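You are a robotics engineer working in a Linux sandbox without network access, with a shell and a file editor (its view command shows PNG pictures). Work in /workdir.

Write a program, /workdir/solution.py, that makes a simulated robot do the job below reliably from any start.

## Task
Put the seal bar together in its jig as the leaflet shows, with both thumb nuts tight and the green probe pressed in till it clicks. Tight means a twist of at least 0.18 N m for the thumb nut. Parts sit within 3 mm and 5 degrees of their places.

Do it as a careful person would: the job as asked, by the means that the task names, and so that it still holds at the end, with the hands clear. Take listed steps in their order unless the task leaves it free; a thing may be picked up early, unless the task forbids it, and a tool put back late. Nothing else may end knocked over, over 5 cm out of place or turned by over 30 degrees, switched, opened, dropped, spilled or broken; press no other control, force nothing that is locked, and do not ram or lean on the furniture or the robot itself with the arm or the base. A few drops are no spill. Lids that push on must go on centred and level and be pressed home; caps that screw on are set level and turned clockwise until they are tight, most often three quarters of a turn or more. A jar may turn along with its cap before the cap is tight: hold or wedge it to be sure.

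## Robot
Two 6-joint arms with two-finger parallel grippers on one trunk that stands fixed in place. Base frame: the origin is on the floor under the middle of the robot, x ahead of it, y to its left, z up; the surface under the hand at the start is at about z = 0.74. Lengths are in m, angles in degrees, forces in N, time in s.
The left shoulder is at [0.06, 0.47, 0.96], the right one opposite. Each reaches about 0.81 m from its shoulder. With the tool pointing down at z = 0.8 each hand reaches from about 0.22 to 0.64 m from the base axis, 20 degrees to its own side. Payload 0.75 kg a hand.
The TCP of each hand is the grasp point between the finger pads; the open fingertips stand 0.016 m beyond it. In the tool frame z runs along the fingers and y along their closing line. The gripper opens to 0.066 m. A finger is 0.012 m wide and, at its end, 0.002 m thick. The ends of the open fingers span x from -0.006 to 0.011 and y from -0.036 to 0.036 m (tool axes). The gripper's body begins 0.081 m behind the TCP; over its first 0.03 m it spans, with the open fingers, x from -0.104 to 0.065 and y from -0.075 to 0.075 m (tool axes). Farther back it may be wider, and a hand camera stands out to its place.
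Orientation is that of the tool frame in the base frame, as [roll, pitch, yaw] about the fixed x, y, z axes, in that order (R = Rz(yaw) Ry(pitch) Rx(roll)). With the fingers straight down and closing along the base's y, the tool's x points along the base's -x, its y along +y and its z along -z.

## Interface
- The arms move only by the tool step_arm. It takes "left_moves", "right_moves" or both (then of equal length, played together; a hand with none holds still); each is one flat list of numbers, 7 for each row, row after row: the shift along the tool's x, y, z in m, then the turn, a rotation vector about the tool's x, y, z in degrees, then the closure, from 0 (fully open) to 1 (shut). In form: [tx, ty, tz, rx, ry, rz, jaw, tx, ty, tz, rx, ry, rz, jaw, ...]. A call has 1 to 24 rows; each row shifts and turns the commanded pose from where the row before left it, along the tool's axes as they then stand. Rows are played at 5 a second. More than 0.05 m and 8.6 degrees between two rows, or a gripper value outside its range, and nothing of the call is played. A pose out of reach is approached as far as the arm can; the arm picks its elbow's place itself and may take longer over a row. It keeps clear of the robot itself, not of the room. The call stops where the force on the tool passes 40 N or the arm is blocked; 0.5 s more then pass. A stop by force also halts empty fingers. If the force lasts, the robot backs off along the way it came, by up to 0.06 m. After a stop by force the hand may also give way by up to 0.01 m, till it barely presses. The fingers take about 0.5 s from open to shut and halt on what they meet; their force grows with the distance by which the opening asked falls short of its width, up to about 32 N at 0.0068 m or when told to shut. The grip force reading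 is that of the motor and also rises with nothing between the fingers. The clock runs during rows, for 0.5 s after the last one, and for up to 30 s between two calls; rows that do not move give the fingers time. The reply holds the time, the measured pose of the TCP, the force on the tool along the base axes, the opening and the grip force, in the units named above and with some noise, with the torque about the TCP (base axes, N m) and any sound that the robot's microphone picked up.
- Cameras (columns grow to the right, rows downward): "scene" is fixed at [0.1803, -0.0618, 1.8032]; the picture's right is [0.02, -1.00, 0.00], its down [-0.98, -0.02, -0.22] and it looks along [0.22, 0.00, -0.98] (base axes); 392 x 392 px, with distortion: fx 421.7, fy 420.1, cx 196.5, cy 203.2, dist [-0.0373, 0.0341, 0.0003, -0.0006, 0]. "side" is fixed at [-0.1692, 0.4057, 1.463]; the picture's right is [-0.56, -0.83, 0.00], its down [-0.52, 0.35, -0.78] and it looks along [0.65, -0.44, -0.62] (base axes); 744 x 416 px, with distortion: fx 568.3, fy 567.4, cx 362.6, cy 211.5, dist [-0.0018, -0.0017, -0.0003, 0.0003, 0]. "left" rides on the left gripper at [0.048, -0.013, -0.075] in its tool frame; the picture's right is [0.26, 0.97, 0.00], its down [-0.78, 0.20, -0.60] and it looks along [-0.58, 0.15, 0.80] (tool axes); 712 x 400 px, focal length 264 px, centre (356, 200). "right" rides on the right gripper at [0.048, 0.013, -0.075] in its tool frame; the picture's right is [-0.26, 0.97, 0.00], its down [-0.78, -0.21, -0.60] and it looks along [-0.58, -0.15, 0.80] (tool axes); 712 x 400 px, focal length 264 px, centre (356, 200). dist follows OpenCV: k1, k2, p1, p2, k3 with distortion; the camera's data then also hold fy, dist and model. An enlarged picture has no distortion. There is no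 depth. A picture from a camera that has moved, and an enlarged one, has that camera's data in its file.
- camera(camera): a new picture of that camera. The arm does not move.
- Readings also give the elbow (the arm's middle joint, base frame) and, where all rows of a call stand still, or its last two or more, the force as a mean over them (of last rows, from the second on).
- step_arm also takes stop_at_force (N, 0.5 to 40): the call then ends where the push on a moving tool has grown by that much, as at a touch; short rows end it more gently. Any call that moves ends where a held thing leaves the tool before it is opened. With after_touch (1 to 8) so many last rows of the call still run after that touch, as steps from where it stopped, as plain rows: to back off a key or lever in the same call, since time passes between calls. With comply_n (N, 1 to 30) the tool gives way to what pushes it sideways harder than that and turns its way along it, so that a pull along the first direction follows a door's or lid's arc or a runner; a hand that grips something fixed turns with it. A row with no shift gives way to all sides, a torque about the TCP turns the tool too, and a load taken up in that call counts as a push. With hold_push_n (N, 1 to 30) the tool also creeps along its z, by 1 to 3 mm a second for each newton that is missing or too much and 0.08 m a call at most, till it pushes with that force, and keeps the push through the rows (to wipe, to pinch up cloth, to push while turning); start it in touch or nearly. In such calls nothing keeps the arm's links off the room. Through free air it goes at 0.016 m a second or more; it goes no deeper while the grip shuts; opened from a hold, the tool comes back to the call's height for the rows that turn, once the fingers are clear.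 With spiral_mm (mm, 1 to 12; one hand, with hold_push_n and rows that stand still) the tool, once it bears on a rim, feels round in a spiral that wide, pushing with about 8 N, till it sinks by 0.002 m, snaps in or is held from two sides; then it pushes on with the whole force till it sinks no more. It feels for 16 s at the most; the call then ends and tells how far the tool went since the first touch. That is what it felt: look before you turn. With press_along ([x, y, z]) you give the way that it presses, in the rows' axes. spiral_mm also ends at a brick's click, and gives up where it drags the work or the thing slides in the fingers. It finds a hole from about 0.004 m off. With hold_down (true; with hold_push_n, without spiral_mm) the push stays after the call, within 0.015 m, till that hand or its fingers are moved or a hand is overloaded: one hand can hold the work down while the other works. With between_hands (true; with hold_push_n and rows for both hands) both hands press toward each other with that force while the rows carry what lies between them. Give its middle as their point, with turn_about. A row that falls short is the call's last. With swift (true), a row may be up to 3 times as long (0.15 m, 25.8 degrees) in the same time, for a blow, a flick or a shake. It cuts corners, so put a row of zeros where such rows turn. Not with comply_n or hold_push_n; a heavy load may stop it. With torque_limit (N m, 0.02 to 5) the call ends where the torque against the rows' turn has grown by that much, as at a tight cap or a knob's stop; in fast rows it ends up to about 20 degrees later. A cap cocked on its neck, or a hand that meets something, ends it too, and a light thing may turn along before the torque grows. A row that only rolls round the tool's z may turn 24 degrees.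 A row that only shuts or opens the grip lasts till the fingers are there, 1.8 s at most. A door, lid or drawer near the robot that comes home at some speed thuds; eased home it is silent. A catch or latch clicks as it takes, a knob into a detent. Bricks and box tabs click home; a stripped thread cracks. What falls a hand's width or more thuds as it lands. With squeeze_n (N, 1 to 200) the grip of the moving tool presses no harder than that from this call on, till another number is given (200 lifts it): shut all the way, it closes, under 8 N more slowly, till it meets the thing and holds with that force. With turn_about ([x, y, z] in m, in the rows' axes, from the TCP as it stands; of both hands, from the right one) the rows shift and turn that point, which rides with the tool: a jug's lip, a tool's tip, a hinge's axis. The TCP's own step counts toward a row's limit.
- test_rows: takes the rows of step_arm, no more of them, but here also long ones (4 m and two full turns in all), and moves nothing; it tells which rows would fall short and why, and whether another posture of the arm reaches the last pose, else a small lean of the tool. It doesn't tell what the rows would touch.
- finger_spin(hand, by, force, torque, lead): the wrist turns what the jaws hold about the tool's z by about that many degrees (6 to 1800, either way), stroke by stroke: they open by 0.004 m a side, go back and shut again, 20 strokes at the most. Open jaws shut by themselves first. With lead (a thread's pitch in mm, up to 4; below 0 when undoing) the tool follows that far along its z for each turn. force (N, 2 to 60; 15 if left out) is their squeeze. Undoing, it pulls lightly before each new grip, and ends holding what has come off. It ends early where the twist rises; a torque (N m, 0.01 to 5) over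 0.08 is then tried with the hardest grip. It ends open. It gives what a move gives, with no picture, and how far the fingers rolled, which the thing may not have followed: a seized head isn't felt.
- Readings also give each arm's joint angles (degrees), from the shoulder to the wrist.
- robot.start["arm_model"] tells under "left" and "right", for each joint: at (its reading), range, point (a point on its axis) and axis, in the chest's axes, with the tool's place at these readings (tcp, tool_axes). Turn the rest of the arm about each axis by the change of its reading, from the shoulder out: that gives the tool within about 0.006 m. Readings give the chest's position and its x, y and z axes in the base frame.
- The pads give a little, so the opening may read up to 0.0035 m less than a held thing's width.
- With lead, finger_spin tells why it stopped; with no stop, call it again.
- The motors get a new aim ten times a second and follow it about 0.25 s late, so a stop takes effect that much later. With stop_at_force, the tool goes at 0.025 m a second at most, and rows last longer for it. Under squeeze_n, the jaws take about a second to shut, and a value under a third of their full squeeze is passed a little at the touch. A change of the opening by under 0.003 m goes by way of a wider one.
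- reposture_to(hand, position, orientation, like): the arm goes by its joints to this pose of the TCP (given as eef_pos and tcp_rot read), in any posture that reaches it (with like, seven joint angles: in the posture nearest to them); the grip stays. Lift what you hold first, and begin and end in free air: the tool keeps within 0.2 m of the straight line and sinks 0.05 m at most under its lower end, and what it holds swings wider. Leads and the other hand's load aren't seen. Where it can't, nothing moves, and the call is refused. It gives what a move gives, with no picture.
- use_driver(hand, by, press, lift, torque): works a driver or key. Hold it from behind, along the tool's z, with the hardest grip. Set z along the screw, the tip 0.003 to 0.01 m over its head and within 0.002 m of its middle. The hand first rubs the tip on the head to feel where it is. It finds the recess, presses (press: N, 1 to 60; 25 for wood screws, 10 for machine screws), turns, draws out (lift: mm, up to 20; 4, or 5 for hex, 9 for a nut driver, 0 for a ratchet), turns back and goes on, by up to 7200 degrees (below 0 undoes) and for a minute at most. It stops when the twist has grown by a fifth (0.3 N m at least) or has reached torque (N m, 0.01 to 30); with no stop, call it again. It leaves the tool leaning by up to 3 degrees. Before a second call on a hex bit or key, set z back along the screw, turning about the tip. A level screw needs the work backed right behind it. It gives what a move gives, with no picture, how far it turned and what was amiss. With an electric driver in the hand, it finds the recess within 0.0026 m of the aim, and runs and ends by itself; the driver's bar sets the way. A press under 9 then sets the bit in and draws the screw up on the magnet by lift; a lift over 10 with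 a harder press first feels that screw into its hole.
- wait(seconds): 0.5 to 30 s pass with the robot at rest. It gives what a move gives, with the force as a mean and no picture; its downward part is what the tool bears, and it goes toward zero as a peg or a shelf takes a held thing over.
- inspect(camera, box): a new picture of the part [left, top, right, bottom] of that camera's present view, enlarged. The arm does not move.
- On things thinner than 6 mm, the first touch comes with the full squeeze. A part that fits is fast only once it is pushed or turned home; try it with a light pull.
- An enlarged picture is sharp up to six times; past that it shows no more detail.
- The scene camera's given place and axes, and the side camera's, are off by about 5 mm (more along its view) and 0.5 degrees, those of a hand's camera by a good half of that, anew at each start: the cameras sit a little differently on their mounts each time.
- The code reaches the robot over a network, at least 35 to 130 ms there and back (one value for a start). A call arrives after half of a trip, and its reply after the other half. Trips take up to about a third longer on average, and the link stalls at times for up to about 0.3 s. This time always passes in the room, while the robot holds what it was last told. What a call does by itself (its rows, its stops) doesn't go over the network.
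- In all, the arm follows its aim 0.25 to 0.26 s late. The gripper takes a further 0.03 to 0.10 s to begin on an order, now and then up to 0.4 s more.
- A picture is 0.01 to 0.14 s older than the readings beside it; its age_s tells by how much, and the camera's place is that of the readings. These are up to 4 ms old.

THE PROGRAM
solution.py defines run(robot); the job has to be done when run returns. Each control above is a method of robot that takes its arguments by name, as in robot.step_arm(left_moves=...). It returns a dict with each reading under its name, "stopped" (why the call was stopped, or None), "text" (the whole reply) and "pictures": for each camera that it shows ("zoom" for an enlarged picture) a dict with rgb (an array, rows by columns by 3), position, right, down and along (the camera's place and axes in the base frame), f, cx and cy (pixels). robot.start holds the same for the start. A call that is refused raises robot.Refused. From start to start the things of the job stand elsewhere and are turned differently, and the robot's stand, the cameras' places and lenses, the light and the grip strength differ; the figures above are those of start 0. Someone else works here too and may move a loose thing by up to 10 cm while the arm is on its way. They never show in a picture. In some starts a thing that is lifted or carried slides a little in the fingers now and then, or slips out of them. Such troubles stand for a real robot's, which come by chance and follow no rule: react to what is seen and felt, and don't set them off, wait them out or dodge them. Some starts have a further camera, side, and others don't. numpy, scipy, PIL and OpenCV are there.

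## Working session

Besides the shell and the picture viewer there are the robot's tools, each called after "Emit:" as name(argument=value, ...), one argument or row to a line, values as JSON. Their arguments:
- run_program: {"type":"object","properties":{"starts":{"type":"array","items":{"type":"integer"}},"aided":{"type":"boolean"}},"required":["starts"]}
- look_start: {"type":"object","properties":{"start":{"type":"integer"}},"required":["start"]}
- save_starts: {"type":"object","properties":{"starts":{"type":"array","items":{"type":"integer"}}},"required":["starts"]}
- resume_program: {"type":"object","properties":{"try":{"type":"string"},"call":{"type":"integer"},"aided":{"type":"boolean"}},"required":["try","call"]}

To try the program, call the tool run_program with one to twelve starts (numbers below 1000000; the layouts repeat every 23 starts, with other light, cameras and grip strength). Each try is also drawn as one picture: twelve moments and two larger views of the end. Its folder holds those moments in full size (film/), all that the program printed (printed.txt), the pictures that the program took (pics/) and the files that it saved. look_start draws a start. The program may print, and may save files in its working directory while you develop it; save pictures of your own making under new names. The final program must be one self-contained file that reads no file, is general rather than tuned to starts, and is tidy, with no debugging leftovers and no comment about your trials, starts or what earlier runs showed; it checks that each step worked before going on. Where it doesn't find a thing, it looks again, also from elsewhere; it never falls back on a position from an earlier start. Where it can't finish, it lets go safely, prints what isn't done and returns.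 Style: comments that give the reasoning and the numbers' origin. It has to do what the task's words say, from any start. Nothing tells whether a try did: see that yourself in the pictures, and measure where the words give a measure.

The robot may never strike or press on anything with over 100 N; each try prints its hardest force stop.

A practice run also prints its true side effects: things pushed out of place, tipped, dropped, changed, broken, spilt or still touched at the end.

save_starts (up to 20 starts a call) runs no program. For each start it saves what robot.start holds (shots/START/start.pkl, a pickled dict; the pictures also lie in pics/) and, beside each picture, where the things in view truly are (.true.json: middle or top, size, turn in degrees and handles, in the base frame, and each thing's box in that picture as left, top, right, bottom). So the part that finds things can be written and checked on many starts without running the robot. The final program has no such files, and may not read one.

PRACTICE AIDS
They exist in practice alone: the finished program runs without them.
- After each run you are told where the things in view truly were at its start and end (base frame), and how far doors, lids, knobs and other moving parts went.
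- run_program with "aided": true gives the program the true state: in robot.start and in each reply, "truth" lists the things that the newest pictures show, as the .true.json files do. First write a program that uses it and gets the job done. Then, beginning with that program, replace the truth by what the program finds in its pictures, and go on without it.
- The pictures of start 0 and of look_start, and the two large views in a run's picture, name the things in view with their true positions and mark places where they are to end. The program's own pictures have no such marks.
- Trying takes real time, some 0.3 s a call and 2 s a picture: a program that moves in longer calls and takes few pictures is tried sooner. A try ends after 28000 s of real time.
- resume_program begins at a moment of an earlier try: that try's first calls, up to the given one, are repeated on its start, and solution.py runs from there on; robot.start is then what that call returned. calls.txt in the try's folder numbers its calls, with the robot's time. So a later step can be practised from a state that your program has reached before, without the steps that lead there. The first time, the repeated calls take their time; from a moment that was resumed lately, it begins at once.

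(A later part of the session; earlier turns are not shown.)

```bash
cd /workdir; cat src/h_job.py
```

```text
# ---------------------------------------------------------------- the job

RACK_SEAT = 20 * MM                             # height of a heater's axis in the rack
STROKE_OPENING = 0.04


class Part:
    """A part that is not on its seat yet."""

    def __init__(self, kind, pose, fallen=False):
        self.kind, self.pose, self.fallen = kind, pose, fallen

    def solids(self):
        return self.kind.shape.solids_at(self.pose)


class Load:
    """A part in a hand; held is its pose in the tool's frame."""

    def __init__(self, arm, kind, held):
        self.arm, self.kind, self.held = arm, kind, held

    @property
    def pose(self):
        return self.arm.pose @ self.held

    def tool_for(self, pose, up=0):
        return shifted(pose, up * EZ) @ inv(self.held)


def ray_up(shot, T):
    """The step toward the camera that raises a thing by 1."""
    ray = shot.pose[:3, 3] - T[:3, 3]
    return ray / ray[2]


def best(fits):
    return max(fits, key=lambda fit: fit.found * fit.share)


def on_bench(kind, pose, up=EZ):
    """One camera judges depth badly; but no part reaches below the bench top."""
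    return shifted(pose, max(0, TABLE - apply(pose, kind.skin)[:, 2].min()) * up)


def above(tool, up, back=0):
    """So many mm up from a pose of the tool and back along it.  The way is square to the
    closing line, so the open fingers slide past what is between them."""
    return shifted(tool, (up * unit(EZ - tool[2, 1] * tool[:3, 1]) - back * tool[:3, 2]) * MM)


class Job:
    def __init__(self, robot):
        self.robot = robot
        self.arms = [Arm(robot, name) for name in ("left", "right")]
        self.eyes = Eyes(robot, {arm.name: arm for arm in self.arms})
        self.unplaced = [(kind, seat) for kind in (HEATER, CLAMP, PLATE, NUT, PROBE) for seat in kind.seats]
        self.stack = BAR                        # the bar with all that is on it
        self.standing = []                      # a nut or the probe that is on it but not yet home
        self.bar = self.free = None
        self.fixtures = {}                      # the poses of the rack and the stand
        self.loose = []
        self.load = None
        self.at_bar = None                      # where the part in work was last known over the bar
        self.in_work, self.mishaps = None, 0    # its kind, and how often it has given trouble
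        self.hints = []                         # poses in which it has been since
        self.latest = self.earlier = None       # the scene camera's pictures, now and before it was lifted
        # Till the bench has been seen, all on it is taken to be a hand's width high.
        self.bench = Relief(np.full(GRID.shape[:2], TABLE + 0.1, np.float32))

    # -- what lies where

    def solids(self, *but):
        if self.bar is None:
            return []
        fixed = [solid for shape, pose in self.fixtures.items() for solid in shape.solids_at(pose)]
        loose = [solid for part in self.loose if part not in but for solid in part.solids()]
        return self.stack.solids_at(self.bar) + self.standing + fixed + loose

    def ground(self, *but):
        return self.bench.plus(self.solids(*but))

    def misfit(self, kind, target, pose):
        """How a part lies against its target, whichever way round: mm and degrees in the bar's axes."""
        target, pose = inv(self.bar) @ target, inv(self.bar) @ pose
        miss = min((offset(target @ turn, pose) for turn in kind.turns), key=lambda miss: norm(miss[3:]))
        return np.r_[miss[:3] / MM, deg(miss[3:]) * [1, kind is not HEATER, kind not in (NUT, PROBE)]]

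    def other(self, arm):
        return self.arms[arm is self.arms[0]]

    def parked(self, arm):
        return norm(arm.pose[:3, 3] - (0.27, -0.47 * arm.side, 1.03)) < 0.04

    def park(self, *arms):
        """Take hands out of the scene camera's view of the parts, the higher one first.  Folded up
        so, an arm lags in other ways than at work, and nothing is to be learnt from that."""
        for arm in sorted(arms, key=lambda arm: -arm.pose[2, 3]):
            if not self.parked(arm):
                arm.travel(frame((0.27, -0.47 * arm.side, 1.03), leaning(0, 0)), self.ground(), pace=35, free=False,
                           beside=self.other(arm).solids() * (self.bar is not None))

    def find(self, kind, count, camera, shots):
        """Add parts of a kind that lie on the bench to the loose ones, till there are so many."""
        for guess in candidates(kind.shape, kind.rest, shots, kind.yaws, count + 7):
            found = [part for part in self.loose if part.kind is kind]
            if len(found) >= count:
                break
            if kind is HEATER and RACK in self.fixtures and norm((guess - self.fixtures[RACK])[:2, 3]) < 0.06:
                guess = shifted(guess, (RACK_SEAT - kind.rest[2, 3]) * ray_up(shots[0], guess))
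            if min(s.distance(np.r_[guess[:2, 3], TABLE + 5 * MM]) for s in BAR.solids_at(self.bar)) < 2 * MM:
                continue
            shot = self.eyes.close_up(camera, apply(guess, kind.shape.patches[:, :3]))
            # The plate often leans on a rest.
            sigma = spread((4, 4, 0.5), (7, 7, 3)) if kind is PLATE else spread((3, 3, 0.1), (0.1, 0.1, 3))
            fit = locate(kind.shape, shifted(guess, 4 * MM * ray_up(shot, guess) * (kind is PLATE)), [shot], sigma)
            new = all(norm((fit.pose - part.pose)[:3, 3]) > 12 * MM for part in found)
            if new and fit.share > (0.25 if kind is PROBE else 0.48):
                self.loose.append(Part(kind, on_bench(kind, fit.pose, ray_up(shot, fit.pose))))

    def find_fallen(self, kind, count, shots):
        """After a mishap a part may lie any way up and on other things.  Seek it where the scene
        has changed, and measure it from two sides unless it lies as parts usually do."""
        usual = [part for part in self.loose if part.kind is kind]
        self.loose = [part for part in self.loose if part.kind is not kind]
        ground, solids = self.ground(), self.solids()
        news = [shot.news(earlier) for shot, earlier in zip(shots, self.earlier)]
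        guesses = candidates(kind.shape, kind.rest, news, kind.yaws, 3) + [part.pose for part in usual]
        guesses += candidates(kind.shape, kind.rest, shots, kind.yaws, count + 1) * (len(usual) < count)
        places = [[pose] + ways_to_lie(kind, pose, ray_up(shots[0], pose), ground) for pose in guesses]
        seen = []
        for poses in places + [[pose] for pose in self.hints[-2:]]:
            shot = self.eyes.close_up("scene", apply(poses[-1], kind.skin), 25 * MM)
            sigma = spread((4, 4, 1.5), (3, 3, 12) if kind is NUT else (5, 5, 3))
            seen.append((best(locate(kind.shape, pose, [shot], sigma, apply(pose, kind.middle), solids) for pose in poses), poses, shot))
        taken = [apply(self.bar @ seat, kind.middle) for seat in kind.seats if all(seat is not s for _, s in self.unplaced)]
        for fit, poses, shot in sorted(seen, key=lambda s: -s[0].found * s[0].share):
            middle = apply(fit.pose, kind.middle)
            if len(taken) == len(kind.seats) or fit.share < (0.25 if kind is PROBE else 0.35):
                break
            if all(norm((middle - other)[:2]) > kind.width for other in taken):
                same = [part for part in usual if abs(self.misfit(kind, part.pose, fit.pose)).max() < 5]
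                part = same[0] if same and self.mishaps < 2 else self.examine(kind, [fit.pose] + poses, shot)
                if part:
                    part.fallen = not same
                    self.loose.append(part)
                    taken.append(middle)

    def examine(self, kind, poses, from_above):
        """Measure a part that is in one of these poses, adding a view from the side."""
        arm = self.arms[int(poses[0][1, 3] < self.bar[1, 3])]
        self.watch(arm, kind, poses[0])
        if norm((poses[0] - self.bar)[:3, 3]) < 0.15:
            self.eyes.sight(arm, self.stack, self.bar, kind.shape.solids_at(poses[0]))
        shots = [self.eyes.close_up(arm.name, apply(poses[0], kind.skin), 25 * MM), from_above]
        self.park(arm)
        sigma, solids = spread((4, 4, 6), (6, 6, 12 if kind is NUT else 3)), self.solids()
        fit = best(locate(kind.shape, pose, shots, sigma, apply(pose, kind.middle), solids) for pose in poses)
        dprint('EXAMINED', kind.name, round(fit.share, 2), fit.found, apply(fit.pose, kind.middle) * 1e3, fit.pose[:3, 1].round(2), fit.pose[:3, 2].round(2))
        if fit.share > 0.4:
            self.hints.append(fit.pose)
            return Part(kind, on_bench(kind, fit.pose))
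        return None

    def survey(self):
        """Find the parts that are still to go on, and what else stands in the way."""
        self.park(*self.arms)
        shots = self.eyes.overview()
        self.latest = [shot.rgb for shot in shots]
        self.earlier = self.earlier or self.latest
        self.fixtures = {}
        for shape in RACK, STAND:
            fits = [locate(shape, guess, shots, spread((3, 3, 0.1), (0.1, 0.1, 3)))
                    for guess in candidates(shape, frame(), shots, range(0, 180, 4), 2)]
            if fits and best(fits).share > 0.45:
                self.fixtures[shape] = best(fits).pose
        kinds, self.loose = [kind for kind, _ in self.unplaced], []
        for kind in dict.fromkeys(kinds):
            self.find(kind, kinds.count(kind), "scene", shots)
        count = kinds.count(self.in_work)
        if count and (self.mishaps or sum(part.kind is self.in_work for part in self.loose) < count):
            self.find_fallen(self.in_work, count, shots)
        self.bench, self.free = relief(shots, self.bar, self.solids())
        dprint('SURVEY', [(p.kind.name + '!' * p.fallen, ((p.pose - self.bar)[:3, 3] / MM).round().tolist()) for p in self.loose])

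    def look_round(self, kind):
        """Seek a part with the hands' cameras, where the scene camera does not see it."""
        for arm, (ahead, aside) in product(self.arms, ((0.06, 0.05), (0, 0.28), (-0.14, 0.1))):
            point = self.bar[:3, 3] + (ahead, -aside * arm.side, 0)
            pose = arm.looking_at(point, heading(point - shoulder(arm.side)), 25, 0, 0.3)
            if all(part.kind is not kind for part in self.loose) and arm.room(arm.joints_for(pose)) > 0:
                self.park(self.other(arm))
                arm.opening = WIDEST
                arm.travel(pose, self.ground())
                self.find(kind, 1, arm.name, [self.eyes.shot(arm.name)])

    def begin(self):
        """Find everything, and let each arm learn its errors by looking at the bar from several
        postures, the first ones well clear of everything."""
        self.park(*self.arms)
        if self.bar is None:
            self.bar = self.eyes.find_bar()
        self.survey()
        middle, ground = apply(self.bar, [0, -0.014, 0.03]), self.ground()
        for arm in self.arms:
            azimuth, tips_found = heading(middle - shoulder(arm.side)), False
            for aside, tilt, roll, distance in ((0, 30, 0, 0.3), (0, 30, 0, 0.24), (30, 45, 0, 0.22), (-25, 40, 60, 0.2),
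                                                (30, 35, 140, 0.2), (30, 35, -140, 0.2), (-20, 30, -70, 0.2)):
                pose = arm.looking_at(middle, azimuth + aside * arm.side, tilt, roll, distance)
                if arm.room(arm.joints_for(pose)) > 0:
                    arm.travel(pose, ground)
                    tips_found = tips_found or self.eyes.find_fingertips(arm)
                    dprint('TIPS', arm.name, tips_found, (arm.mount - arm.given_mount)[:3, 3] * 1e3)
                    self.eyes.sight(arm, self.stack, self.bar)
            self.park(arm)
            if len(arm.sightings) < 2 or not tips_found:
                raise Trouble("the " + arm.name + " hand's camera does not make out the bar and the fingers")

    # -- picking up

    def plan(self, parts, seat, direct):
        """The part to take next and its move: if direct, to the seat where one grip gets it
        there; else to a better place on the bench."""
        plans = [(plan_move(self.arms, p.kind, p.pose, seat, self.ground(p), self.mishaps), p) for p in parts if direct]
        if not any(move for move, _ in plans):
            plans = [(plan_detour(self.arms, p.kind, p.pose, seat, self.ground(p), self.free, self.mishaps), p) for p in parts]
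        if not any(move for move, _ in plans):
            raise Trouble("no hand can take it")
        return max((plan for plan in plans if plan[0]), key=lambda plan: plan[0].mark)

    def approach(self, parts, seat, direct):
        """Bring a hand over one of the parts, and measure that part with the hand's camera."""
        for _ in range(4):
            move, part = self.plan(parts, seat, direct)
            arm, kind, expected = move.arm, part.kind, part.pose
            self.park(self.other(arm))
            arm.opening = move.opening
            # From here the camera sees what the fingers are to pinch.
            arm.travel(above(move.pick, 25, 30), self.ground())
            shot = self.eyes.close_up(arm.name, apply(expected, kind.skin), 15 * MM)
            tilt = 6 if kind is PLATE else 0.7
            fit = locate(kind.shape, expected, [shot], spread((4, 4, 3 if kind is PLATE else 1.5), (tilt, tilt, 3)),
                         solids=self.solids(part))
            if fit.share < 0.45:
                raise Trouble("it is no longer where it was")
            part.pose = on_bench(kind, fit.pose, ray_up(shot, fit.pose) / 2)
            move.pick = part.pose @ inv(expected) @ move.pick
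            # The room round the fingers was judged for the expected pose.
            if (abs(offset(expected, part.pose)) < spread((6, 6, 2.5), (2, 2, 5))).all():
                return move, part
            part.pose = on_bench(kind, part.pose)
        raise Trouble("it does not lie still")

    def pick(self, parts, seat, direct=True):
        """Pinch one of the parts and lift it.  Returns where it is to go."""
        self.in_work = parts[0].kind
        move, part = self.approach(parts, seat, direct)
        arm, kind = move.arm, part.kind
        dprint('MOVE', kind.name, arm.name, round(move.mark), 'direct' if move.target is seat else move.target[:3, 3], deg(arm.joints_for(move.pick)).round(), inv(part.pose) @ move.pick[:, 3])
        arm.settle(above(move.pick, 20), 1.5)
        # Someone may have moved it meanwhile, and a finger would land on it.
        shot = self.eyes.close_up(arm.name, apply(part.pose, kind.skin))
        if locate(kind.shape, part.pose, [shot], spread(1.5, 1), solids=self.solids(part)).share < 0.35:
            raise Trouble("it is no longer where it was")
        arm.move(move.pick, 5, free=False)
        arm.settle(move.pick, 1.2)
        arm.relax()
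        dprint('   at pick', show(move.pick, arm.pose), arm.upthrust)
        if norm((arm.pose - move.pick)[:3, 3]) > 5 * MM:
            raise Trouble("the hand does not get down to it")
< truncated lines 273-371 >
... to the bar

    def watch(self, watcher, kind, pose):
        """Bring a free hand to where it sees a part at the bar."""
        ground, other = self.ground().plus(kind.shape.solids_at(pose)), self.other(watcher).solids()
        watcher.opening = WIDEST
        watcher.travel(self.eyes.lookout(watcher, kind.shape, pose, self.stack, self.bar, ground.plus(other)), ground, beside=other)
        watcher.relax()

    def look_at_bar(self, kind, pose):
        """Pictures of a part at the bar, from the scene camera and the hands that are out."""
        points, load = apply(pose, kind.skin), kind.shape.solids_at(pose)
        # The plate has play on the studs, so the stud or hole itself has the last word.
        guide = self.stack.around(self.unplaced[0][1][:3, 3], 5 * MM) if kind.proud else None
        shots = []
        for arm in self.arms:
            if not self.parked(arm):
                far = norm(arm.pose[:3, 3] - pose[:3, 3]) > 0.09
                shots += self.eyes.sight(arm, self.stack, self.bar, load, points if far and guide else None, guide)[-1:]
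        if not shots:
            raise Trouble("the hands' cameras do not make out the bar")
        return shots + [self.eyes.close_up("scene", points)]

    def measure(self, kind, poses, shots, doubt):
        """Measure a part at the bar, to be expected within so many mm and degrees of one of the poses."""
        fits = []
        for wider, pose in product((1, 3), poses):
            if wider == 1 or max(fit.share for fit in fits) < 0.5:
                sigma = wider * spread(doubt, doubt)
                fits.append(locate(kind.shape, pose, shots, sigma, solids=self.stack.solids_at(self.bar)))
        return best(fits)

    def measure_load(self):
        """Measure the load against the bar.  Returns by how much it is not where it was thought."""
        load = self.load
        load.arm.relax()
        self.feel_load()
        shots = self.look_at_bar(load.kind, load.pose)
        fit, thought = self.measure(load.kind, [load.pose], shots, 1.5), load.pose
        if fit.share < 0.35:
            raise Trouble("the cameras do not make it out in the hand")
        load.held, self.at_bar = inv(load.arm.pose) @ fit.pose, fit.pose
        return norm((fit.pose - thought)[:3, 3])

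    def lower(self, goal, left, enough):
        """Lower the load till it is within enough of its goal.  Where it catches on an edge it is
        lifted a little and tried again, each time to another side; the holes have 1 mm of play."""
        arm, drift = self.load.arm, np.zeros(3)
        for aside in [0 * EX, 0 * EX, *0.9 * ring(EZ, 4), *1.9 * ring(EZ, 6)]:
            aim = shifted(self.load.tool_for(goal), MM * aside - 0.6 * drift)
            arm.settle(shifted(aim, (left + 2.5 * MM) * EZ), 0.5)
            left = arm.sink(aim, 3)
            drift = (arm.pose - aim)[:3, 3] * [1, 1, 0]
            self.feel_load()
            if left < enough:
                return True
            dprint('   CAUGHT', left * 1e3)
        return False

    def insert(self, target):
        """Set the load on its seat, and let go once the cameras show it there."""
        load = self.load
        arm, kind = load.arm, load.kind
        for _ in range(3):
            goal = self.carry(target)
            self.at_bar = load.pose
            clear = target[2, 3] + kind.above - goal[2, 3]
            self.watch(self.other(arm), kind, load.pose)
            for up in (9, 4, 4, 4):
                arm.settle(load.tool_for(goal, clear + up * MM), 1)
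                moved = self.measure_load()
                dprint('   over', self.misfit(kind, target, load.pose).round(1))
                if up == 4 and moved < 1.5 * MM:
                    break
            checkpoint(self, kind.name + '_over')
            lowest = max((goal - target)[2, 3], kind.proud - MM)
            goal = shifted(goal, (lowest - (goal - target)[2, 3]) * EZ)
            enough = max(kind.proud + 2.5 * MM - lowest, kind.fall + 2.5 * MM - lowest, 2 * MM)
            if self.lower(goal, target[2, 3] + kind.above - goal[2, 3], enough):
                # Studs and holes guide the others.  A heater falls free, and has 1 mm of play lengthwise.
                for _ in range(4 if kind is HEATER else 1):
                    self.measure_load()
                    miss = self.misfit(kind, target, load.pose)
                    dprint('   before release', miss.round(1))
                    bounds = (1.5, 0.6, 13.5, 2, 2, 1.2) if kind is HEATER else (3, 3, (lowest + enough) / MM + 2, 6, 6, 3)
                    if (abs(miss) < bounds).all():
                        return self.let_go(arm)
                    if kind is HEATER:
                        arm.settle(load.tool_for(goal, (load.pose - goal)[2, 3] + MM), 0.5)
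            arm.move(shifted(arm.pose, (target[2, 3] + kind.above + 12 * MM - load.pose[2, 3]) * EZ), 5)
            self.park(self.other(arm))
            self.look_at_load()
        raise Trouble("it does not go on")

    def on_seat(self, kind, target, pose):
        """Only its height tells that a part is off its stud, for sideways one view may err by 3 mm."""
        bounds = (2, 5, 4.5, 4, 4, 1.8) if kind is HEATER else (4.5, 4.5, kind.proud / 2 / MM + 3.5, 4, 4, 3)
        return (abs(self.misfit(kind, shifted(target, kind.proud / 2 * EZ), pose)) < bounds).all()

    def seated(self, kind, target):
        """Measure a part that no hand holds.  Returns its pose if it is on its seat, where it may
        still stand proud.  Before it is given up, it is looked at from two more sides."""
        expected = [shifted(target, up * EZ) for up in {kind.proud, 0}]
        for look in range(3):
            out = [arm for arm in self.arms if not self.parked(arm)]
            if look or len(out) < 2:
                far = max(out, key=lambda arm: norm((arm.pose - target)[:3, 3]), default=self.arms[int(target[1, 3] < 0)])
                self.watch(self.other(far) if len(out) == 1 else far, kind, expected[0])
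            shots = self.look_at_bar(kind, shifted(target, kind.proud / 2 * EZ))
            fit = self.measure(kind, expected, shots, 2)
            dprint('SEATED', kind.name, self.misfit(kind, target, fit.pose).round(1), round(fit.share, 2))
            if fit.share > 0.42 and self.on_seat(kind, target, fit.pose):
                return fit.pose
            fit = best([fit, self.measure(kind, [self.at_bar], shots, 3)])
            if fit.share > 0.55 and look:
                break
        self.at_bar, self.standing = None, []
        self.hints.append(fit.pose)
        raise Trouble("it is not on its seat")

    def fetch(self, kind):
        """Bring a part to a seat, by way of the bench where one grip will not do.  One that has
        fallen goes first, and stays where it is if it has fallen into a seat."""
        for _ in range(5):
            self.in_work = kind
            self.survey()
            self.look_round(kind)
            parts = [part for part in self.loose if part.kind is kind]
            if not parts:
                raise Trouble("it is not in view")
            if kind is CLAMP and abs(parts[0].pose[2, 2]) > 0.5:
                parts[0].pose = self.eyes.right_way_up(parts[0].pose)
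            for part, (k, (other, seat)) in product(parts, enumerate(self.unplaced)):
                if other is kind and self.on_seat(kind, self.bar @ seat, part.pose):
                    self.unplaced.insert(0, self.unplaced.pop(k))
                    self.loose.remove(part)
                    self.at_bar = part.pose
                    return
            target = self.bar @ self.unplaced[0][1]
            destination = self.pick([part for part in parts if part.fallen] or parts, target)
            if destination is target:
                return self.insert(target)
            self.put_down(destination)
        raise Trouble("no grip gets it to the bar")

    def fit_next(self):
        """Put the next part on the bar, and work on it till the cameras show it all the way down."""
        if self.at_bar is None:
            self.fetch(self.unplaced[0][0])
        kind, seat = self.unplaced[0]
        target = self.bar @ seat
        worked = not kind.proud
        for _ in range(5):
            pose = self.seated(kind, target)
            miss = self.misfit(kind, target, pose)
            if worked and miss[2] + (90 * abs(rad(miss[3])) if kind is HEATER else 0) < 2.2:
                self.stack, self.standing, self.at_bar = self.stack.plus(kind.shape, seat), [], None
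                del self.unplaced[0]
                return
            self.standing = kind.shape.solids_at(pose if kind is HEATER else shifted(target, miss[2] * MM * EZ))
            checkpoint(self, kind.name + '_standing')
            if kind is HEATER:
                self.draw_in(pose, miss[1])
            elif kind is NUT:
                self.tighten(target)
            else:
                self.press(shifted(target, miss[2] * MM * EZ), kind)
            self.standing, worked = [], True
        raise Trouble("it does not go all the way down")

    # -- turning and pressing home

    def touch(self, point):
        """Set shut fingertips on a point on top of the standing part."""
        ground = self.ground()
        arm, tool = plan_press(self.arms, point, ground)
        self.park(self.other(arm))
        arm.opening = 0
        arm.travel(shifted(tool, 25 * MM * EZ), ground)
        self.eyes.sight(arm, self.stack, self.bar, self.standing)
        arm.settle(shifted(tool, 5 * MM * EZ), 1)
        arm.sink(shifted(tool, -4 * MM * EZ), 2)
        return arm, tool

    def draw_in(self, pose, miss):
        """A heater that misses its seat lengthwise by 1 mm has its ceramic end high; a fingertip draws it in."""
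        arm, _ = self.touch(apply(pose, [0, 0.014, 0]) + 6.25 * MM * EZ)
        arm.move(shifted(arm.pose, -(miss + 2 * np.sign(miss)) * MM * self.bar[:3, 1] - 5 * MM * EZ), 1, free=False)
        arm.move(shifted(arm.pose, 30 * MM * EZ), 5)

    def feel_twist(self, arm, path):
        """Turn the nut slowly, 4 degrees at a time, and return the greatest twist that it bore.
        The same steps with open fingers show the joints' own friction.  The fingers open while
        still wound up, for a hand that springs back would undo the nut."""
        readings = []
        for opening in (STROKE_OPENING, 0):
            arm.retrace(path)
            arm.follow(path[1:2], 25)
            arm.grip(opening, 4)
            readings.append([])
            for k, q in enumerate(path[2:12]):
                arm.follow([q], 25, free=False)
                readings[-1].append(arm.twist - (readings[0][k] if opening == 0 else 0))
                if opening == 0 and readings[1][-1] > 0.36:
                    break
        dprint('   twist', np.round(readings[0], 2), np.round(readings[1], 2))
        arm.grip(STROKE_OPENING, 4)
        return max(readings[1])

    def tighten(self, target):
        """Run a nut down its six turns of 1 mm, stroke by stroke, till it bears 0.27 N m:
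        the 0.18 asked for and twice the readings' scatter."""
        ground = self.ground()
        arm, tools = plan_stroke(self.arms, target, ground)
        dprint('STROKE', arm.name, len(tools) * 4, deg(arm.joints_for(tools[[0, -1]])).round().tolist())
        self.park(self.other(arm))
        arm.opening = STROKE_OPENING
        for tool in tools[-1], tools[0]:
            arm.travel(shifted(tool, 30 * MM * EZ), ground)
            self.eyes.sight(arm, self.stack, self.bar, self.standing)
        arm.move(shifted(tools[0], 2 * MM * EZ), 5)
        arm.settle(tools[0], 1.5)
        path, turns = arm.joints_for(tools), 0
        while True:
            arm.grip(0)
            if not -4.5 * MM < arm.gap - NUT.width < 2 * MM:
                raise Trouble("the fingers missed the nut")
            dprint('      from', show(tools[0], arm.pose))
            # Friction lets the hand stray 5 mm upward, which would lift a nut whose thread has not yet taken.
            stopped = arm.follow(path[1:], 25, free=False, bear=4 if turns < 1.5 else 0, torque_limit=0.3)
            turns += 4 * arm.index_on(path) / 360
            dprint('   stroke', round(turns, 2), arm.twist, arm.gap, show(tools[-1], arm.pose), bool(stopped))
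            arm.grip(STROKE_OPENING)
            if (stopped or turns > 6.5) and self.feel_twist(arm, path) > 0.27:
                return self.let_go(arm)
            if turns > 9:
                raise Trouble("the nut does not get tight")
            turns += 0.1 * bool(stopped)
            arm.retrace(path)

    def press(self, pose, kind):
        """Press a part down from above.  The probe snaps home at about 10 N; in the pinch it
        would swivel and jam."""
        arm, tool = self.touch(np.r_[pose[:2, 3], apply(pose, kind.skin)[:, 2].max()] + (kind is not PROBE) * 0.015 * pose[:3, 1])
        arm.heard = ""
        while arm.upthrust < (32 if kind is PROBE and "snap" not in arm.heard else 16) and arm.pose[2, 3] > tool[2, 3] - 25 * MM:
            if arm.push(tool, 1.5) or deg(abs(arm.aim - arm.q).max()) > 9:
                break
            dprint('   push', show(tool, arm.pose), arm.upthrust)
        arm.move(shifted(tool, 25 * MM * EZ), 5)

    # -- the whole

    def withdraw(self):
        """Lay down what a hand holds, and take both hands away."""
        load = self.load
        if load and load.arm.gap > load.kind.width - 4.5 * MM:
            if self.at_bar is not None:
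                top = (self.bar @ self.unplaced[0][1])[2, 3] + load.kind.above + 12 * MM
                load.arm.move(shifted(load.arm.pose, max(0, top - load.pose[2, 3]) * EZ), 5)
                self.at_bar = None
            self.park(self.other(load.arm))
            self.lay_down()
        self.load = None
        for arm in self.arms:
            if arm.pose[2, 3] < TABLE + 0.14:
                self.let_go(arm)
        self.park(*self.arms)

    def attempt(self, name, step, tries=8):
        self.in_work, self.hints, self.earlier = None, [], None
        for self.mishaps in range(tries):
            try:
                if self.mishaps:
                    self.withdraw()
                step()
                return True
            except (Trouble, self.robot.Refused) as trouble:
                print(f"While {name}: {trouble}")
                checkpoint(self, 'trouble')
        return False

    def work(self):
        going = self.attempt("finding the parts", self.begin) and self.attempt("making room", self.make_room)
        while going and self.unplaced:
            checkpoint(self, 'left%d' % len(self.unplaced))
            going = self.attempt("fitting the " + self.unplaced[0][0].name, self.fit_next)
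        self.attempt("taking the hands away", self.withdraw)
        print("The seal bar is put together." if going else "Not fitted: " + ", ".join(kind.name for kind, _ in self.unplaced))


def run(robot):
    Job(robot).work()
```

```bash
cd /workdir; sed -n 270,375p src/h_job.py; cat src/d_arm.py
```

```text
        dprint('   at pick', show(move.pick, arm.pose), arm.upthrust)
        if norm((arm.pose - move.pick)[:3, 3]) > 5 * MM:
            raise Trouble("the hand does not get down to it")
        held = inv(arm.pose) @ part.pose
        arm.grip(0, 5)
        dprint('   gap', arm.gap, 'held', held[:3, 3] * 1e3)
        if not -4.5 * MM < arm.gap - kind.width < 2 * MM:
            raise Trouble("the fingers missed it")
        self.loose.remove(part)
        self.earlier = self.latest
        self.hints += [part.pose] * part.fallen
        self.load = Load(arm, kind, shifted(held, -held[1, 3] * EY))
        # A part that hangs on a stud must come off it straight.
        lowest = self.ground().clearance(part.pose, kind.skin, 1) if part.fallen else 0
        arm.move(shifted(arm.pose, np.clip(5 * MM - lowest, 25 * MM, 50 * MM) * EZ), 5)
        self.look_at_load()
        return move.target

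    def feel_load(self):
        if self.load.arm.gap < self.load.kind.width - 4.5 * MM:
            raise Trouble("it slipped out")

    def look_at_load(self):
        """Measure the part in the fingers: it can slide between the pads and swivel on them."""
        arm, kind = self.load.arm, self.load.kind
        self.feel_load()
        shot = self.eyes.close_up(arm.name, apply(self.load.pose, kind.skin))
        shot.pose = arm.mount
        fits = []
        for slide, swivel in ((2, 4), (5, 12)):
            if not fits or fits[0].share < 0.6:
                sigma = spread((slide, 0.7, slide), (1.5, swivel, 1.5))
                fits.append(locate(kind.shape, self.load.held, [shot], sigma, 10 * MM * EZ))
        self.load.held = best(fits).pose

    # -- putting down

    def carry(self, target):
        """Bring the load over the target.  Returns the lowest pose to which the hand can take it."""
        load, ground = self.load, self.ground()
        marks, tools = rate_place(load.arm, load.kind, inv(load.held)[None], target, ground, grace=1.9)
        dprint('   place mark', marks, 'raised', (tools[0] @ load.held - target)[2, 3] * 1e3)
        if not np.isfinite(marks[0]):
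            raise Trouble("it cannot be set down as it is held")
        goal = tools[0] @ load.held
        up = target[2, 3] + load.kind.above + 12 * MM - goal[2, 3]
        load.arm.travel(load.tool_for(goal, up), ground, apply(load.held, load.kind.skin), pace=15)
        self.look_at_load()
        return goal

    def let_go(self, arm):
        """Open the fingers a little and draw them away, first straight up."""
        self.load = None
        arm.relax()
        arm.grip(min(WIDEST, arm.gap + 8 * MM), 4)
        there = arm.pose
        for pose in shifted(there, 25 * MM * EZ), shifted(there, 25 * MM * EZ - 30 * MM * there[:3, 2]):
            if arm.room(arm.line(pose)).min() > -3:
                arm.move(pose, 6)

    def put_down(self, spot):
        """Lay the load on the bench."""
        goal, load = self.carry(spot), self.load
        load.arm.settle(load.tool_for(goal, 10 * MM), 2)
        load.arm.sink(load.tool_for(goal, -5 * MM), 4)
        self.loose.append(Part(load.kind, load.pose))
        self.hints.append(load.pose)
        self.let_go(load.arm)

    def lay_down(self):
        """Be rid of the load: level if the grip allows it, else as it hangs in the upright hand."""
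        arm, kind, held, ground = self.load.arm, self.load.kind, self.load.held, self.ground()
        places = spots(kind, self.load.pose, self.free, ground, self.bar)
        for spot in places:
            if np.isfinite(rate_place(arm, kind, inv(held)[None], spot, ground)[0][0]):
                return self.put_down(spot)
        points = np.vstack([apply(held, kind.skin), skin(fingers(arm.gap), 5)])
        for spot in places:
            tool = frame(spot[:3, 3], leaning(heading(spot[:3, 3] - shoulder(arm.side)), 10))
            tool = shifted(tool, -ground.clearance(tool, points, 1) * EZ)
            if arm.room(arm.joints_for(tool)) > 3:
                arm.travel(shifted(tool, 20 * MM * EZ), ground, points, pace=15)
                arm.sink(tool, 4)
                return self.let_go(arm)
        raise Trouble("there is no place to lay it down")

    def make_room(self):
        """Move those parts now that the growing stack would put out of the hands' reach."""
        for _ in range(len(self.unplaced)):
            self.survey()
            stack, doomed = [], [(part, self.bar @ part.kind.seats[0]) for part in self.loose if part.fallen]
            for kind, seat in self.unplaced:
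                doomed += [(part, self.bar @ seat) for part in self.loose if part.kind is kind
                           and not can_take(self.arms, kind, part.pose, self.ground(part).plus(stack))
                           and can_take(self.arms, kind, part.pose, self.ground(part))]
                # The stack counts as 15 mm higher, to leave room for a second try after a slip.
                stack += kind.shape.solids_at(shifted(self.bar @ seat, 15 * MM * EZ))
            if not doomed:
                return
            self.put_down(self.pick([doomed[0][0]], doomed[0][1], direct=False))

    # -- fitting a part to the bar

    def watch(self, watcher, kind, pose):
        """Bring a free hand to where it sees a part at the bar."""
        ground, other = self.ground().plus(kind.shape.solids_at(pose)), self.other(watcher).solids()


# ---------------------------------------------------------------- the arms
# Link lengths follow from robot.start["arm_model"].  The joints are waist, shoulder, elbow,
# forearm roll, wrist pitch and tool roll, in radians about z, y, y, z, y, z.

ELBOW, FOREARM, HAND = np.array([0.0595, 0, 0.3]), 0.3, 0.1998
UPPER, STRAIGHT = norm(ELBOW), np.arctan2(ELBOW[0], ELBOW[2])
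# Inside the joints' ranges, and clear of the straight elbow and the straight wrist.
LOWEST = rad([-120, -60, deg(STRAIGHT) + 9, -110, 16, -171])
HIGHEST = rad([120, 68.5, 160, 110, 120, 171])
# Half the play that friction leaves between a joint and its aim.
SLACK = rad([0.27, 0.58, 0.33, 0.13, 0.15, 0.15])
MOST_SAG = rad([1, 3, 6, 2.5, 3.5, 2.5])        # a longer lag comes from a touch, not from the load
STIFFNESS = np.array([60, 265, 227, 80, 70, 10])  # N m per radian of lag behind the aim
WIDEST = 0.066


class Trouble(Exception):
    """A step did not work out; the job looks again and tries anew."""


def spin(axis, angles):
    return Rotation.from_rotvec(np.multiply.outer(angles, axis)).as_matrix()


def links(q, side):
    """Frames at the elbow, the wrist and the TCP, for one set of joints or a stack."""
    q0, q1, q2, q3, q4, q5 = np.asarray(q).T
    upper = spin(EZ, q0) @ spin(EY, q1)
    fore = upper @ spin(EY, q2) @ spin(EZ, q3)
    tool = fore @ spin(EY, q4) @ spin(EZ, q5)
    elbow = shoulder(side) + upper @ ELBOW
    wrist = elbow + FOREARM * fore[..., 2]
    return frame(elbow, upper), frame(wrist, fore), frame(wrist + HAND * tool[..., 2], tool)


def shoulder(side):
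    return np.array([0.06, -0.47 * side, 0.96])


def solve_joints(T, side):
    """The joints, elbow up, for a pose of the TCP or a stack; out of reach the elbow is straight."""
    x, y, z = (T[..., :3, 3] - HAND * T[..., :3, 2] - shoulder(side)).T
    bend = np.arccos(np.clip((x * x + y * y + z * z - UPPER ** 2 - FOREARM ** 2) / (2 * UPPER * FOREARM), -1, 1))
    waist = np.arctan2(y, x)
    lift = np.arctan2(np.hypot(x, y), z) - np.arctan2(FOREARM * np.sin(bend), UPPER + FOREARM * np.cos(bend))
    W = np.swapaxes(spin(EZ, waist) @ spin(EY, lift + bend), -1, -2) @ T[..., :3, :3]
    return np.stack([waist, lift - STRAIGHT, bend + STRAIGHT, np.arctan2(W[..., 1, 2], W[..., 0, 2]),
                     np.arccos(np.clip(W[..., 2, 2], -1, 1)), np.arctan2(W[..., 2, 1], -W[..., 2, 0])], -1)


def leaning(azimuth, tilt, roll=0):
    """The tool tilted from straight down toward an azimuth; at roll 0 its camera is underneath."""
    return rot(EZ, azimuth) @ rot(EY, 180 - tilt) @ rot(EZ, roll)


def jacobian(function, x):
    """How the pose function(x) moves with each number in x."""
    here = function(x)
    return np.array([offset(here, function(x + d)) for d in 1e-5 * np.eye(len(x))]).T / 1e-5


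class Arm:
    """One arm.  Its poses are true ones, of the point between the fingertips' middles: the
    readings are corrected by what the hand's camera has seen of the bar."""

    # What may be off, as seen from the hand's camera: the joints' zeros, the hand on the
    # wrist, and the shoulder's place against the scene camera's idea of the bar.
    DOUBT = np.r_[rad([1.5, 1.3, 1.3, 4, 2.5, 2.5]), spread(2, 0.3), np.array([7, 7, 3]) * MM]

    def __init__(self, robot, name):
        self.robot, self.name = robot, name
        self.side = 1 if name == "right" else -1
        self.errors, self.doubt, self.sightings = np.zeros(15), np.diag(self.DOUBT ** 2), []
        self.read(robot.start)
        self.aim, self.opening = self.q, self.gap
        self.sag, self.slack = np.zeros(6), SLACK
        self.heard = ""
        self.given_mount = inv(self.reading) @ camera_pose(robot.start["pictures"][name])
        self.mount = shifted(self.given_mount, -5 * MM * EX)

    # -- where the hand is

    def read(self, reply):
        self.reply = reply
        self.gap = reply[self.name + "_finger_gap"]
        # Friction blurs these two by 6 N and 0.2 N m; the sideways forces it drowns.
        self.upthrust, self.twist = reply[self.name + "_contact_force"][2], reply[self.name + "_moment"][2]
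        # The joints are given to 0.1 degree only, a millimetre at the hand; the pose refines them.
        self.q = rad(np.delete(reply[self.name + "_joint angles"], 2)) * [self.side, 1, 1, self.side, 1, self.side]
        self.refine(self.reading, 0.03)

    @property
    def reading(self):
        turned = Rotation.from_euler("xyz", self.reply[self.name + "_tcp_rot"], degrees=True)
        return frame(self.reply[self.name + "_eef_pos"], turned.as_matrix())

    def refine(self, reading, doubt):
        """Fit the joints, known to so many degrees, to a reading of the TCP's pose."""
        J = jacobian(lambda q: links(q, self.side)[2], self.q)
        noise = np.diag(spread(0.05, 0.03) ** 2) / rad(doubt) ** 2
        self.q = self.q + J.T @ np.linalg.solve(J @ J.T + noise, offset(links(self.q, self.side)[2], reading))

    def track(self, picture):
        """The joints creep at rest; the place given with the hand's picture tells how far."""
        self.refine(camera_pose(picture) @ inv(self.given_mount), 0.2)

    def pose_at(self, q, errors=None):
        e = self.errors if errors is None else errors
        return shifted(links(q + e[:6], self.side)[2] @ twist(e[6:12], np.zeros(3)), e[12:])

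    def joints_for(self, T):
        e = self.errors
        return solve_joints(shifted(T, -e[12:]) @ inv(twist(e[6:12], np.zeros(3))), self.side) - e[:6]

    def room(self, q):
        """How far joints are from their limits, in degrees; below 0 they are beyond."""
        q_true = q + self.errors[:6] * [0, 0, 1, 0, 0, 0]
        return deg(np.minimum(np.minimum(q, q_true) - LOWEST, HIGHEST - q).min(-1))

    @property
    def pose(self):
        return self.pose_at(self.q)

    def pose_doubt(self):
        """Standard deviations of the hand's pose."""
        J = jacobian(lambda e: self.pose_at(self.q, e), self.errors)
        return np.hypot(np.sqrt(np.diag(J @ self.doubt @ J.T)), spread(1, 0.25))

    def learn(self, true_pose, cov):
        """Take in a sighting of where the hand truly is, and fit the errors to all so far."""
        cov = cov + np.diag(spread(0.8, 0.2) ** 2)
        self.sightings.append((self.q, true_pose @ self.mount, inv(cov)))
        for _ in range(3):
            information, pull = np.diag(self.DOUBT ** -2), -self.errors / self.DOUBT ** 2
            for q, camera, weight in self.sightings:
                J = jacobian(lambda e: self.pose_at(q, e), self.errors)
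                information += J.T @ weight @ J
                pull += J.T @ weight @ offset(self.pose_at(q), camera @ inv(self.mount))
            self.doubt = inv(information)
            self.errors = self.errors + self.doubt @ pull

    def solids(self, whole=True):
        """The whole arm, or just the fingers."""
        elbow, wrist, _ = (shifted(T, self.errors[12:]) for T in links(self.q + self.errors[:6], self.side))
        rest = [UPPER_ARM.at(elbow), LOWER_ARM.at(wrist)] + [s.at(self.pose) for s in GRIPPER]
        return [s.at(self.pose) for s in fingers(self.gap)] + (rest if whole else [])

    def looking_at(self, point, azimuth, tilt, roll, distance):
        """The pose from which the camera sees a point just beyond the open fingertips."""
        R = leaning(azimuth, tilt, roll)
        return frame(point - R @ (unit([-0.25, -0.09 * self.side, 1]) * distance + self.mount[:3, 3]), R)

    # -- moving

    def divided(self, path, shift, turn):
        """The joint path, with its steps halved till none is longer than so many mm and degrees."""
        path = np.array(path)
        while True:
            poses = links(path, self.side)[2]
            steps = inv(poses[:-1]) @ poses[1:]
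            turns = np.maximum(Rotation.from_matrix(steps[:, :3, :3]).magnitude(), abs(np.diff(path, axis=0)).max(1))
            long = np.flatnonzero((norm(steps[:, :3, 3], axis=1) > shift * MM) | (deg(turns) > turn))
            if len(long) == 0:
                return path
            path = np.insert(path, long + 1, (path[long] + path[long + 1]) / 2, 0)

    def play(self, aims, **options):
        """Send joint aims as rows.  Returns why the robot stopped, if it did."""
        aims = self.divided([self.aim, *aims], 45, 8)[1:]
        for first in range(0, len(aims), 24):
            poses = links(np.vstack([self.aim, aims[first:first + 24]]), self.side)[2]
            steps = inv(poses[:-1]) @ poses[1:]
            rows = np.c_[steps[:, :3, 3], Rotation.from_matrix(steps[:, :3, :3]).as_rotvec(degrees=True),
                         [np.clip(1 - self.opening / WIDEST, 0, 1)] * len(steps)]
            self.read(self.robot.step_arm(**{self.name + "_moves": rows.ravel().tolist()}, **options))
            self.heard += "".join(line for line in self.reply["text"].splitlines() if line.startswith("heard"))
            if self.reply["stopped"]:
                self.aim = self.q
                return self.reply["stopped"]
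            self.aim = aims[first:first + 24][-1]
        return None

    def lead(self, q, way):
        """Aim minus joint at which each joint begins to move the given way (1 or -1; 0 gives the
        middle of its slack).  The shoulder sags and rubs more the farther the wrist is out."""
        out = UPPER * np.sin(q[..., 1] + STRAIGHT) + FOREARM * np.sin(q[..., 1] + q[..., 2]) - 0.42
        lead = self.sag + way * self.slack
        lead[..., 1] += rad(1.9 * way[..., 1] - 3.8) * out
        return lead

    def per_newton(self, q):
        """The change of the aims that pushes straight down with 1 N.  Aiming lower would also push
        sideways, where the arm is stiffer; so each joint gets its share."""
        return -jacobian(self.pose_at, q)[2] / STIFFNESS

    def follow(self, path, pace=20, free=True, bear=0, **options):
        """Go through joint positions at pace mm a row, on the way bearing down with so many newtons.
        What a free move falls short by corrects the leads; but joints also stick and slip by
        chance, so only a part of it is believed."""
        qs = self.divided([self.q, *path], pace, min(7.5, 0.4 * pace + 2))
        way = np.diff(qs, axis=0)
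        way = np.sign(way) * (abs(way) > rad(0.03))
        aims = qs[1:] + self.lead(qs[1:], way)
        lower = [bear * self.per_newton(q) for q in qs[1:]] if bear else 0
        stopped = self.play(np.vstack([aims + lower, aims[-1]]), **options)
        if free and not stopped:
            short, way = qs[-1] - self.q, way[-1]
            # The waist bears no weight, so only an obstacle holds it back by 15 mm.
            if abs(short[0]) * norm(self.pose[:2, 3] - shoulder(self.side)[:2]) > 15 * MM:
                self.relax()
                return "the " + self.name + " hand has met something"
            stuck = (self.q - qs[0]) * way < rad(0.05) * abs(way)
            far = abs(qs[-1] - qs[0]).max() > rad(5)
            this_way, other_way = (0.8, 0.8) if far else (np.where(stuck, 1, 0.55), np.where(stuck, 0.2, 0.25))
            slack = np.clip(self.slack + way * (this_way - other_way) * short / 2, 0.5 * SLACK, 2 * SLACK)
            self.sag = np.clip(self.sag + this_way * short - way * (slack - self.slack), -MOST_SAG, MOST_SAG)
            self.slack = slack
        return stopped

    def index_on(self, path):
        return norm(path - self.q, axis=1).argmin()

    def retrace(self, path):
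        """Go back to the beginning of a path that the arm is on."""
        self.follow(path[self.index_on(path)::-1], 25)

    def line(self, goal, start=None):
        """Joint positions along the straight line to a pose."""
        start = self.pose if start is None else start
        step = offset(start, goal)
        n = int(max(norm(step[:3]) / (10 * MM), deg(norm(step[3:])) / 5)) + 1
        return self.joints_for(np.array([between(start, goal, t) for t in span(0, 1, n + 1)[1:]]))

    def move(self, goal, pace=10, **options):
        path = self.line(goal)
        if self.room(path).min() < -3.5:
            raise Trouble("a move is out of reach")
        stopped = self.follow(path, pace, **options)
        if stopped:
            raise Trouble(stopped)

    def settle(self, goal, within):
        """Creep up to a pose till the hand is within so many mm of it sideways, counting a
        turn as it shows 50 mm from the TCP.  The height matters less.  It gives up on meeting something."""
        for _ in range(10):
            if norm(offset(self.pose, goal) * [1, 1, 0.4, 0.03, 0.03, 0.05]) < within * MM:
                break
            leads = self.sag, self.slack
            self.move(goal)
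            if self.upthrust > 10:
                self.sag, self.slack = leads
                self.relax()
                break

    def sink(self, tool, step):
        """Go down toward the tool pose till it is reached or the hand stalls.  Returns what is left."""
        stalls, left, leads = 0, self.pose[2, 3] - tool[2, 3], (self.sag, self.slack)
        while stalls < 3 and left > 0.7 * MM and self.upthrust < 8:
            goal = shifted(tool, max(left - step * MM, 0) * EZ)
            if self.room(self.joints_for(goal)) < -0.7:
                break
            self.move(goal, 3)
            before, left = left, self.pose[2, 3] - tool[2, 3]
            stalls = stalls + 1 if before - left < 0.6 * MM else 0
            # What the hand falls short by against a thing says nothing about its joints.
            leads = leads if stalls else (self.sag, self.slack)
            dprint('      sink', show(tool, self.pose), self.upthrust)
        self.sag, self.slack = leads
        return left

    def push(self, line, force):
        """Push straight down with so many newtons more, and undo any drift off the line."""
        drift = np.linalg.solve(jacobian(self.pose_at, self.q), offset(self.pose, line) * [1, 1, 0, 1, 1, 1])
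        return self.play(np.array([self.aim + force * self.per_newton(self.q) + 0.7 * drift] * 2))

    def grip(self, opening, rows=3, **options):
        """Work the fingers with the arm at rest."""
        self.opening = opening
        return self.play(np.array([self.aim] * rows), **options)

    def relax(self):
        """Put the aims in the middle of the slack, where the joints neither push nor creep."""
        self.play(np.array([self.q + self.lead(self.q, np.zeros(6))]))

    def way_to(self, goal, ground, load):
        """Joint positions that lead to a pose, lifted at both ends as far as it takes to clear the
        ground.  Only going up and down may the hand pass things as closely as it does at those ends."""
        points = np.vstack([skin(fingers(self.opening), 6), skin(GRIPPER, 12), *load])

        def clearance(a, b, radius):
            return ground.clearance(self.pose_at(span(a, b, 3 + int(deg(abs(b - a).max()) / 0.7))), points, radius).min()

        def lifts(end):
            q, inward = self.joints_for(end), unit((shoulder(self.side) - end[:3, 3]) * [1, 1, 0])
            least = min(clearance(q, q, 2), 3 * MM) - 2 * MM
            for back, up in ((0, 0), (0, 15), (0, 30), (5, 45), (10, 60), (20, 100), (60, 60), (40, 150), (120, 150)):
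                lifted = np.clip(self.joints_for(shifted(end, (back * inward + up * EZ) * MM)), LOWEST, HIGHEST) if up else q
                if clearance(lifted, lifted, 10) > 12 * MM and clearance(q, lifted, 2) > least:
                    yield back + up, [lifted]

        for (rise, first), (fall, last) in sorted(product(lifts(self.pose), lifts(goal)), key=lambda way: way[0][0] + way[1][0]):
            if clearance(*first, *last, 10) > 12 * MM:
                return first * (rise > 0) + last * (fall > 0) + [self.joints_for(goal)]
        return None

    def travel(self, goal, ground, load=(), pace=25, beside=(), **options):
        """Go to a pose with a load of points, if possible passing above the other arm's solids beside it.
        Where it starts under them, the robot itself keeps its arms apart."""
        if self.room(self.joints_for(goal)) < -2:
            raise Trouble("a pose is out of reach")
        way = self.way_to(goal, ground.plus(beside), load) or self.way_to(goal, ground, load)
        stopped = self.follow(way, pace, **options) if way else "there is no clear way for the " + self.name + " hand"
        if stopped:
            raise Trouble(stopped)
```

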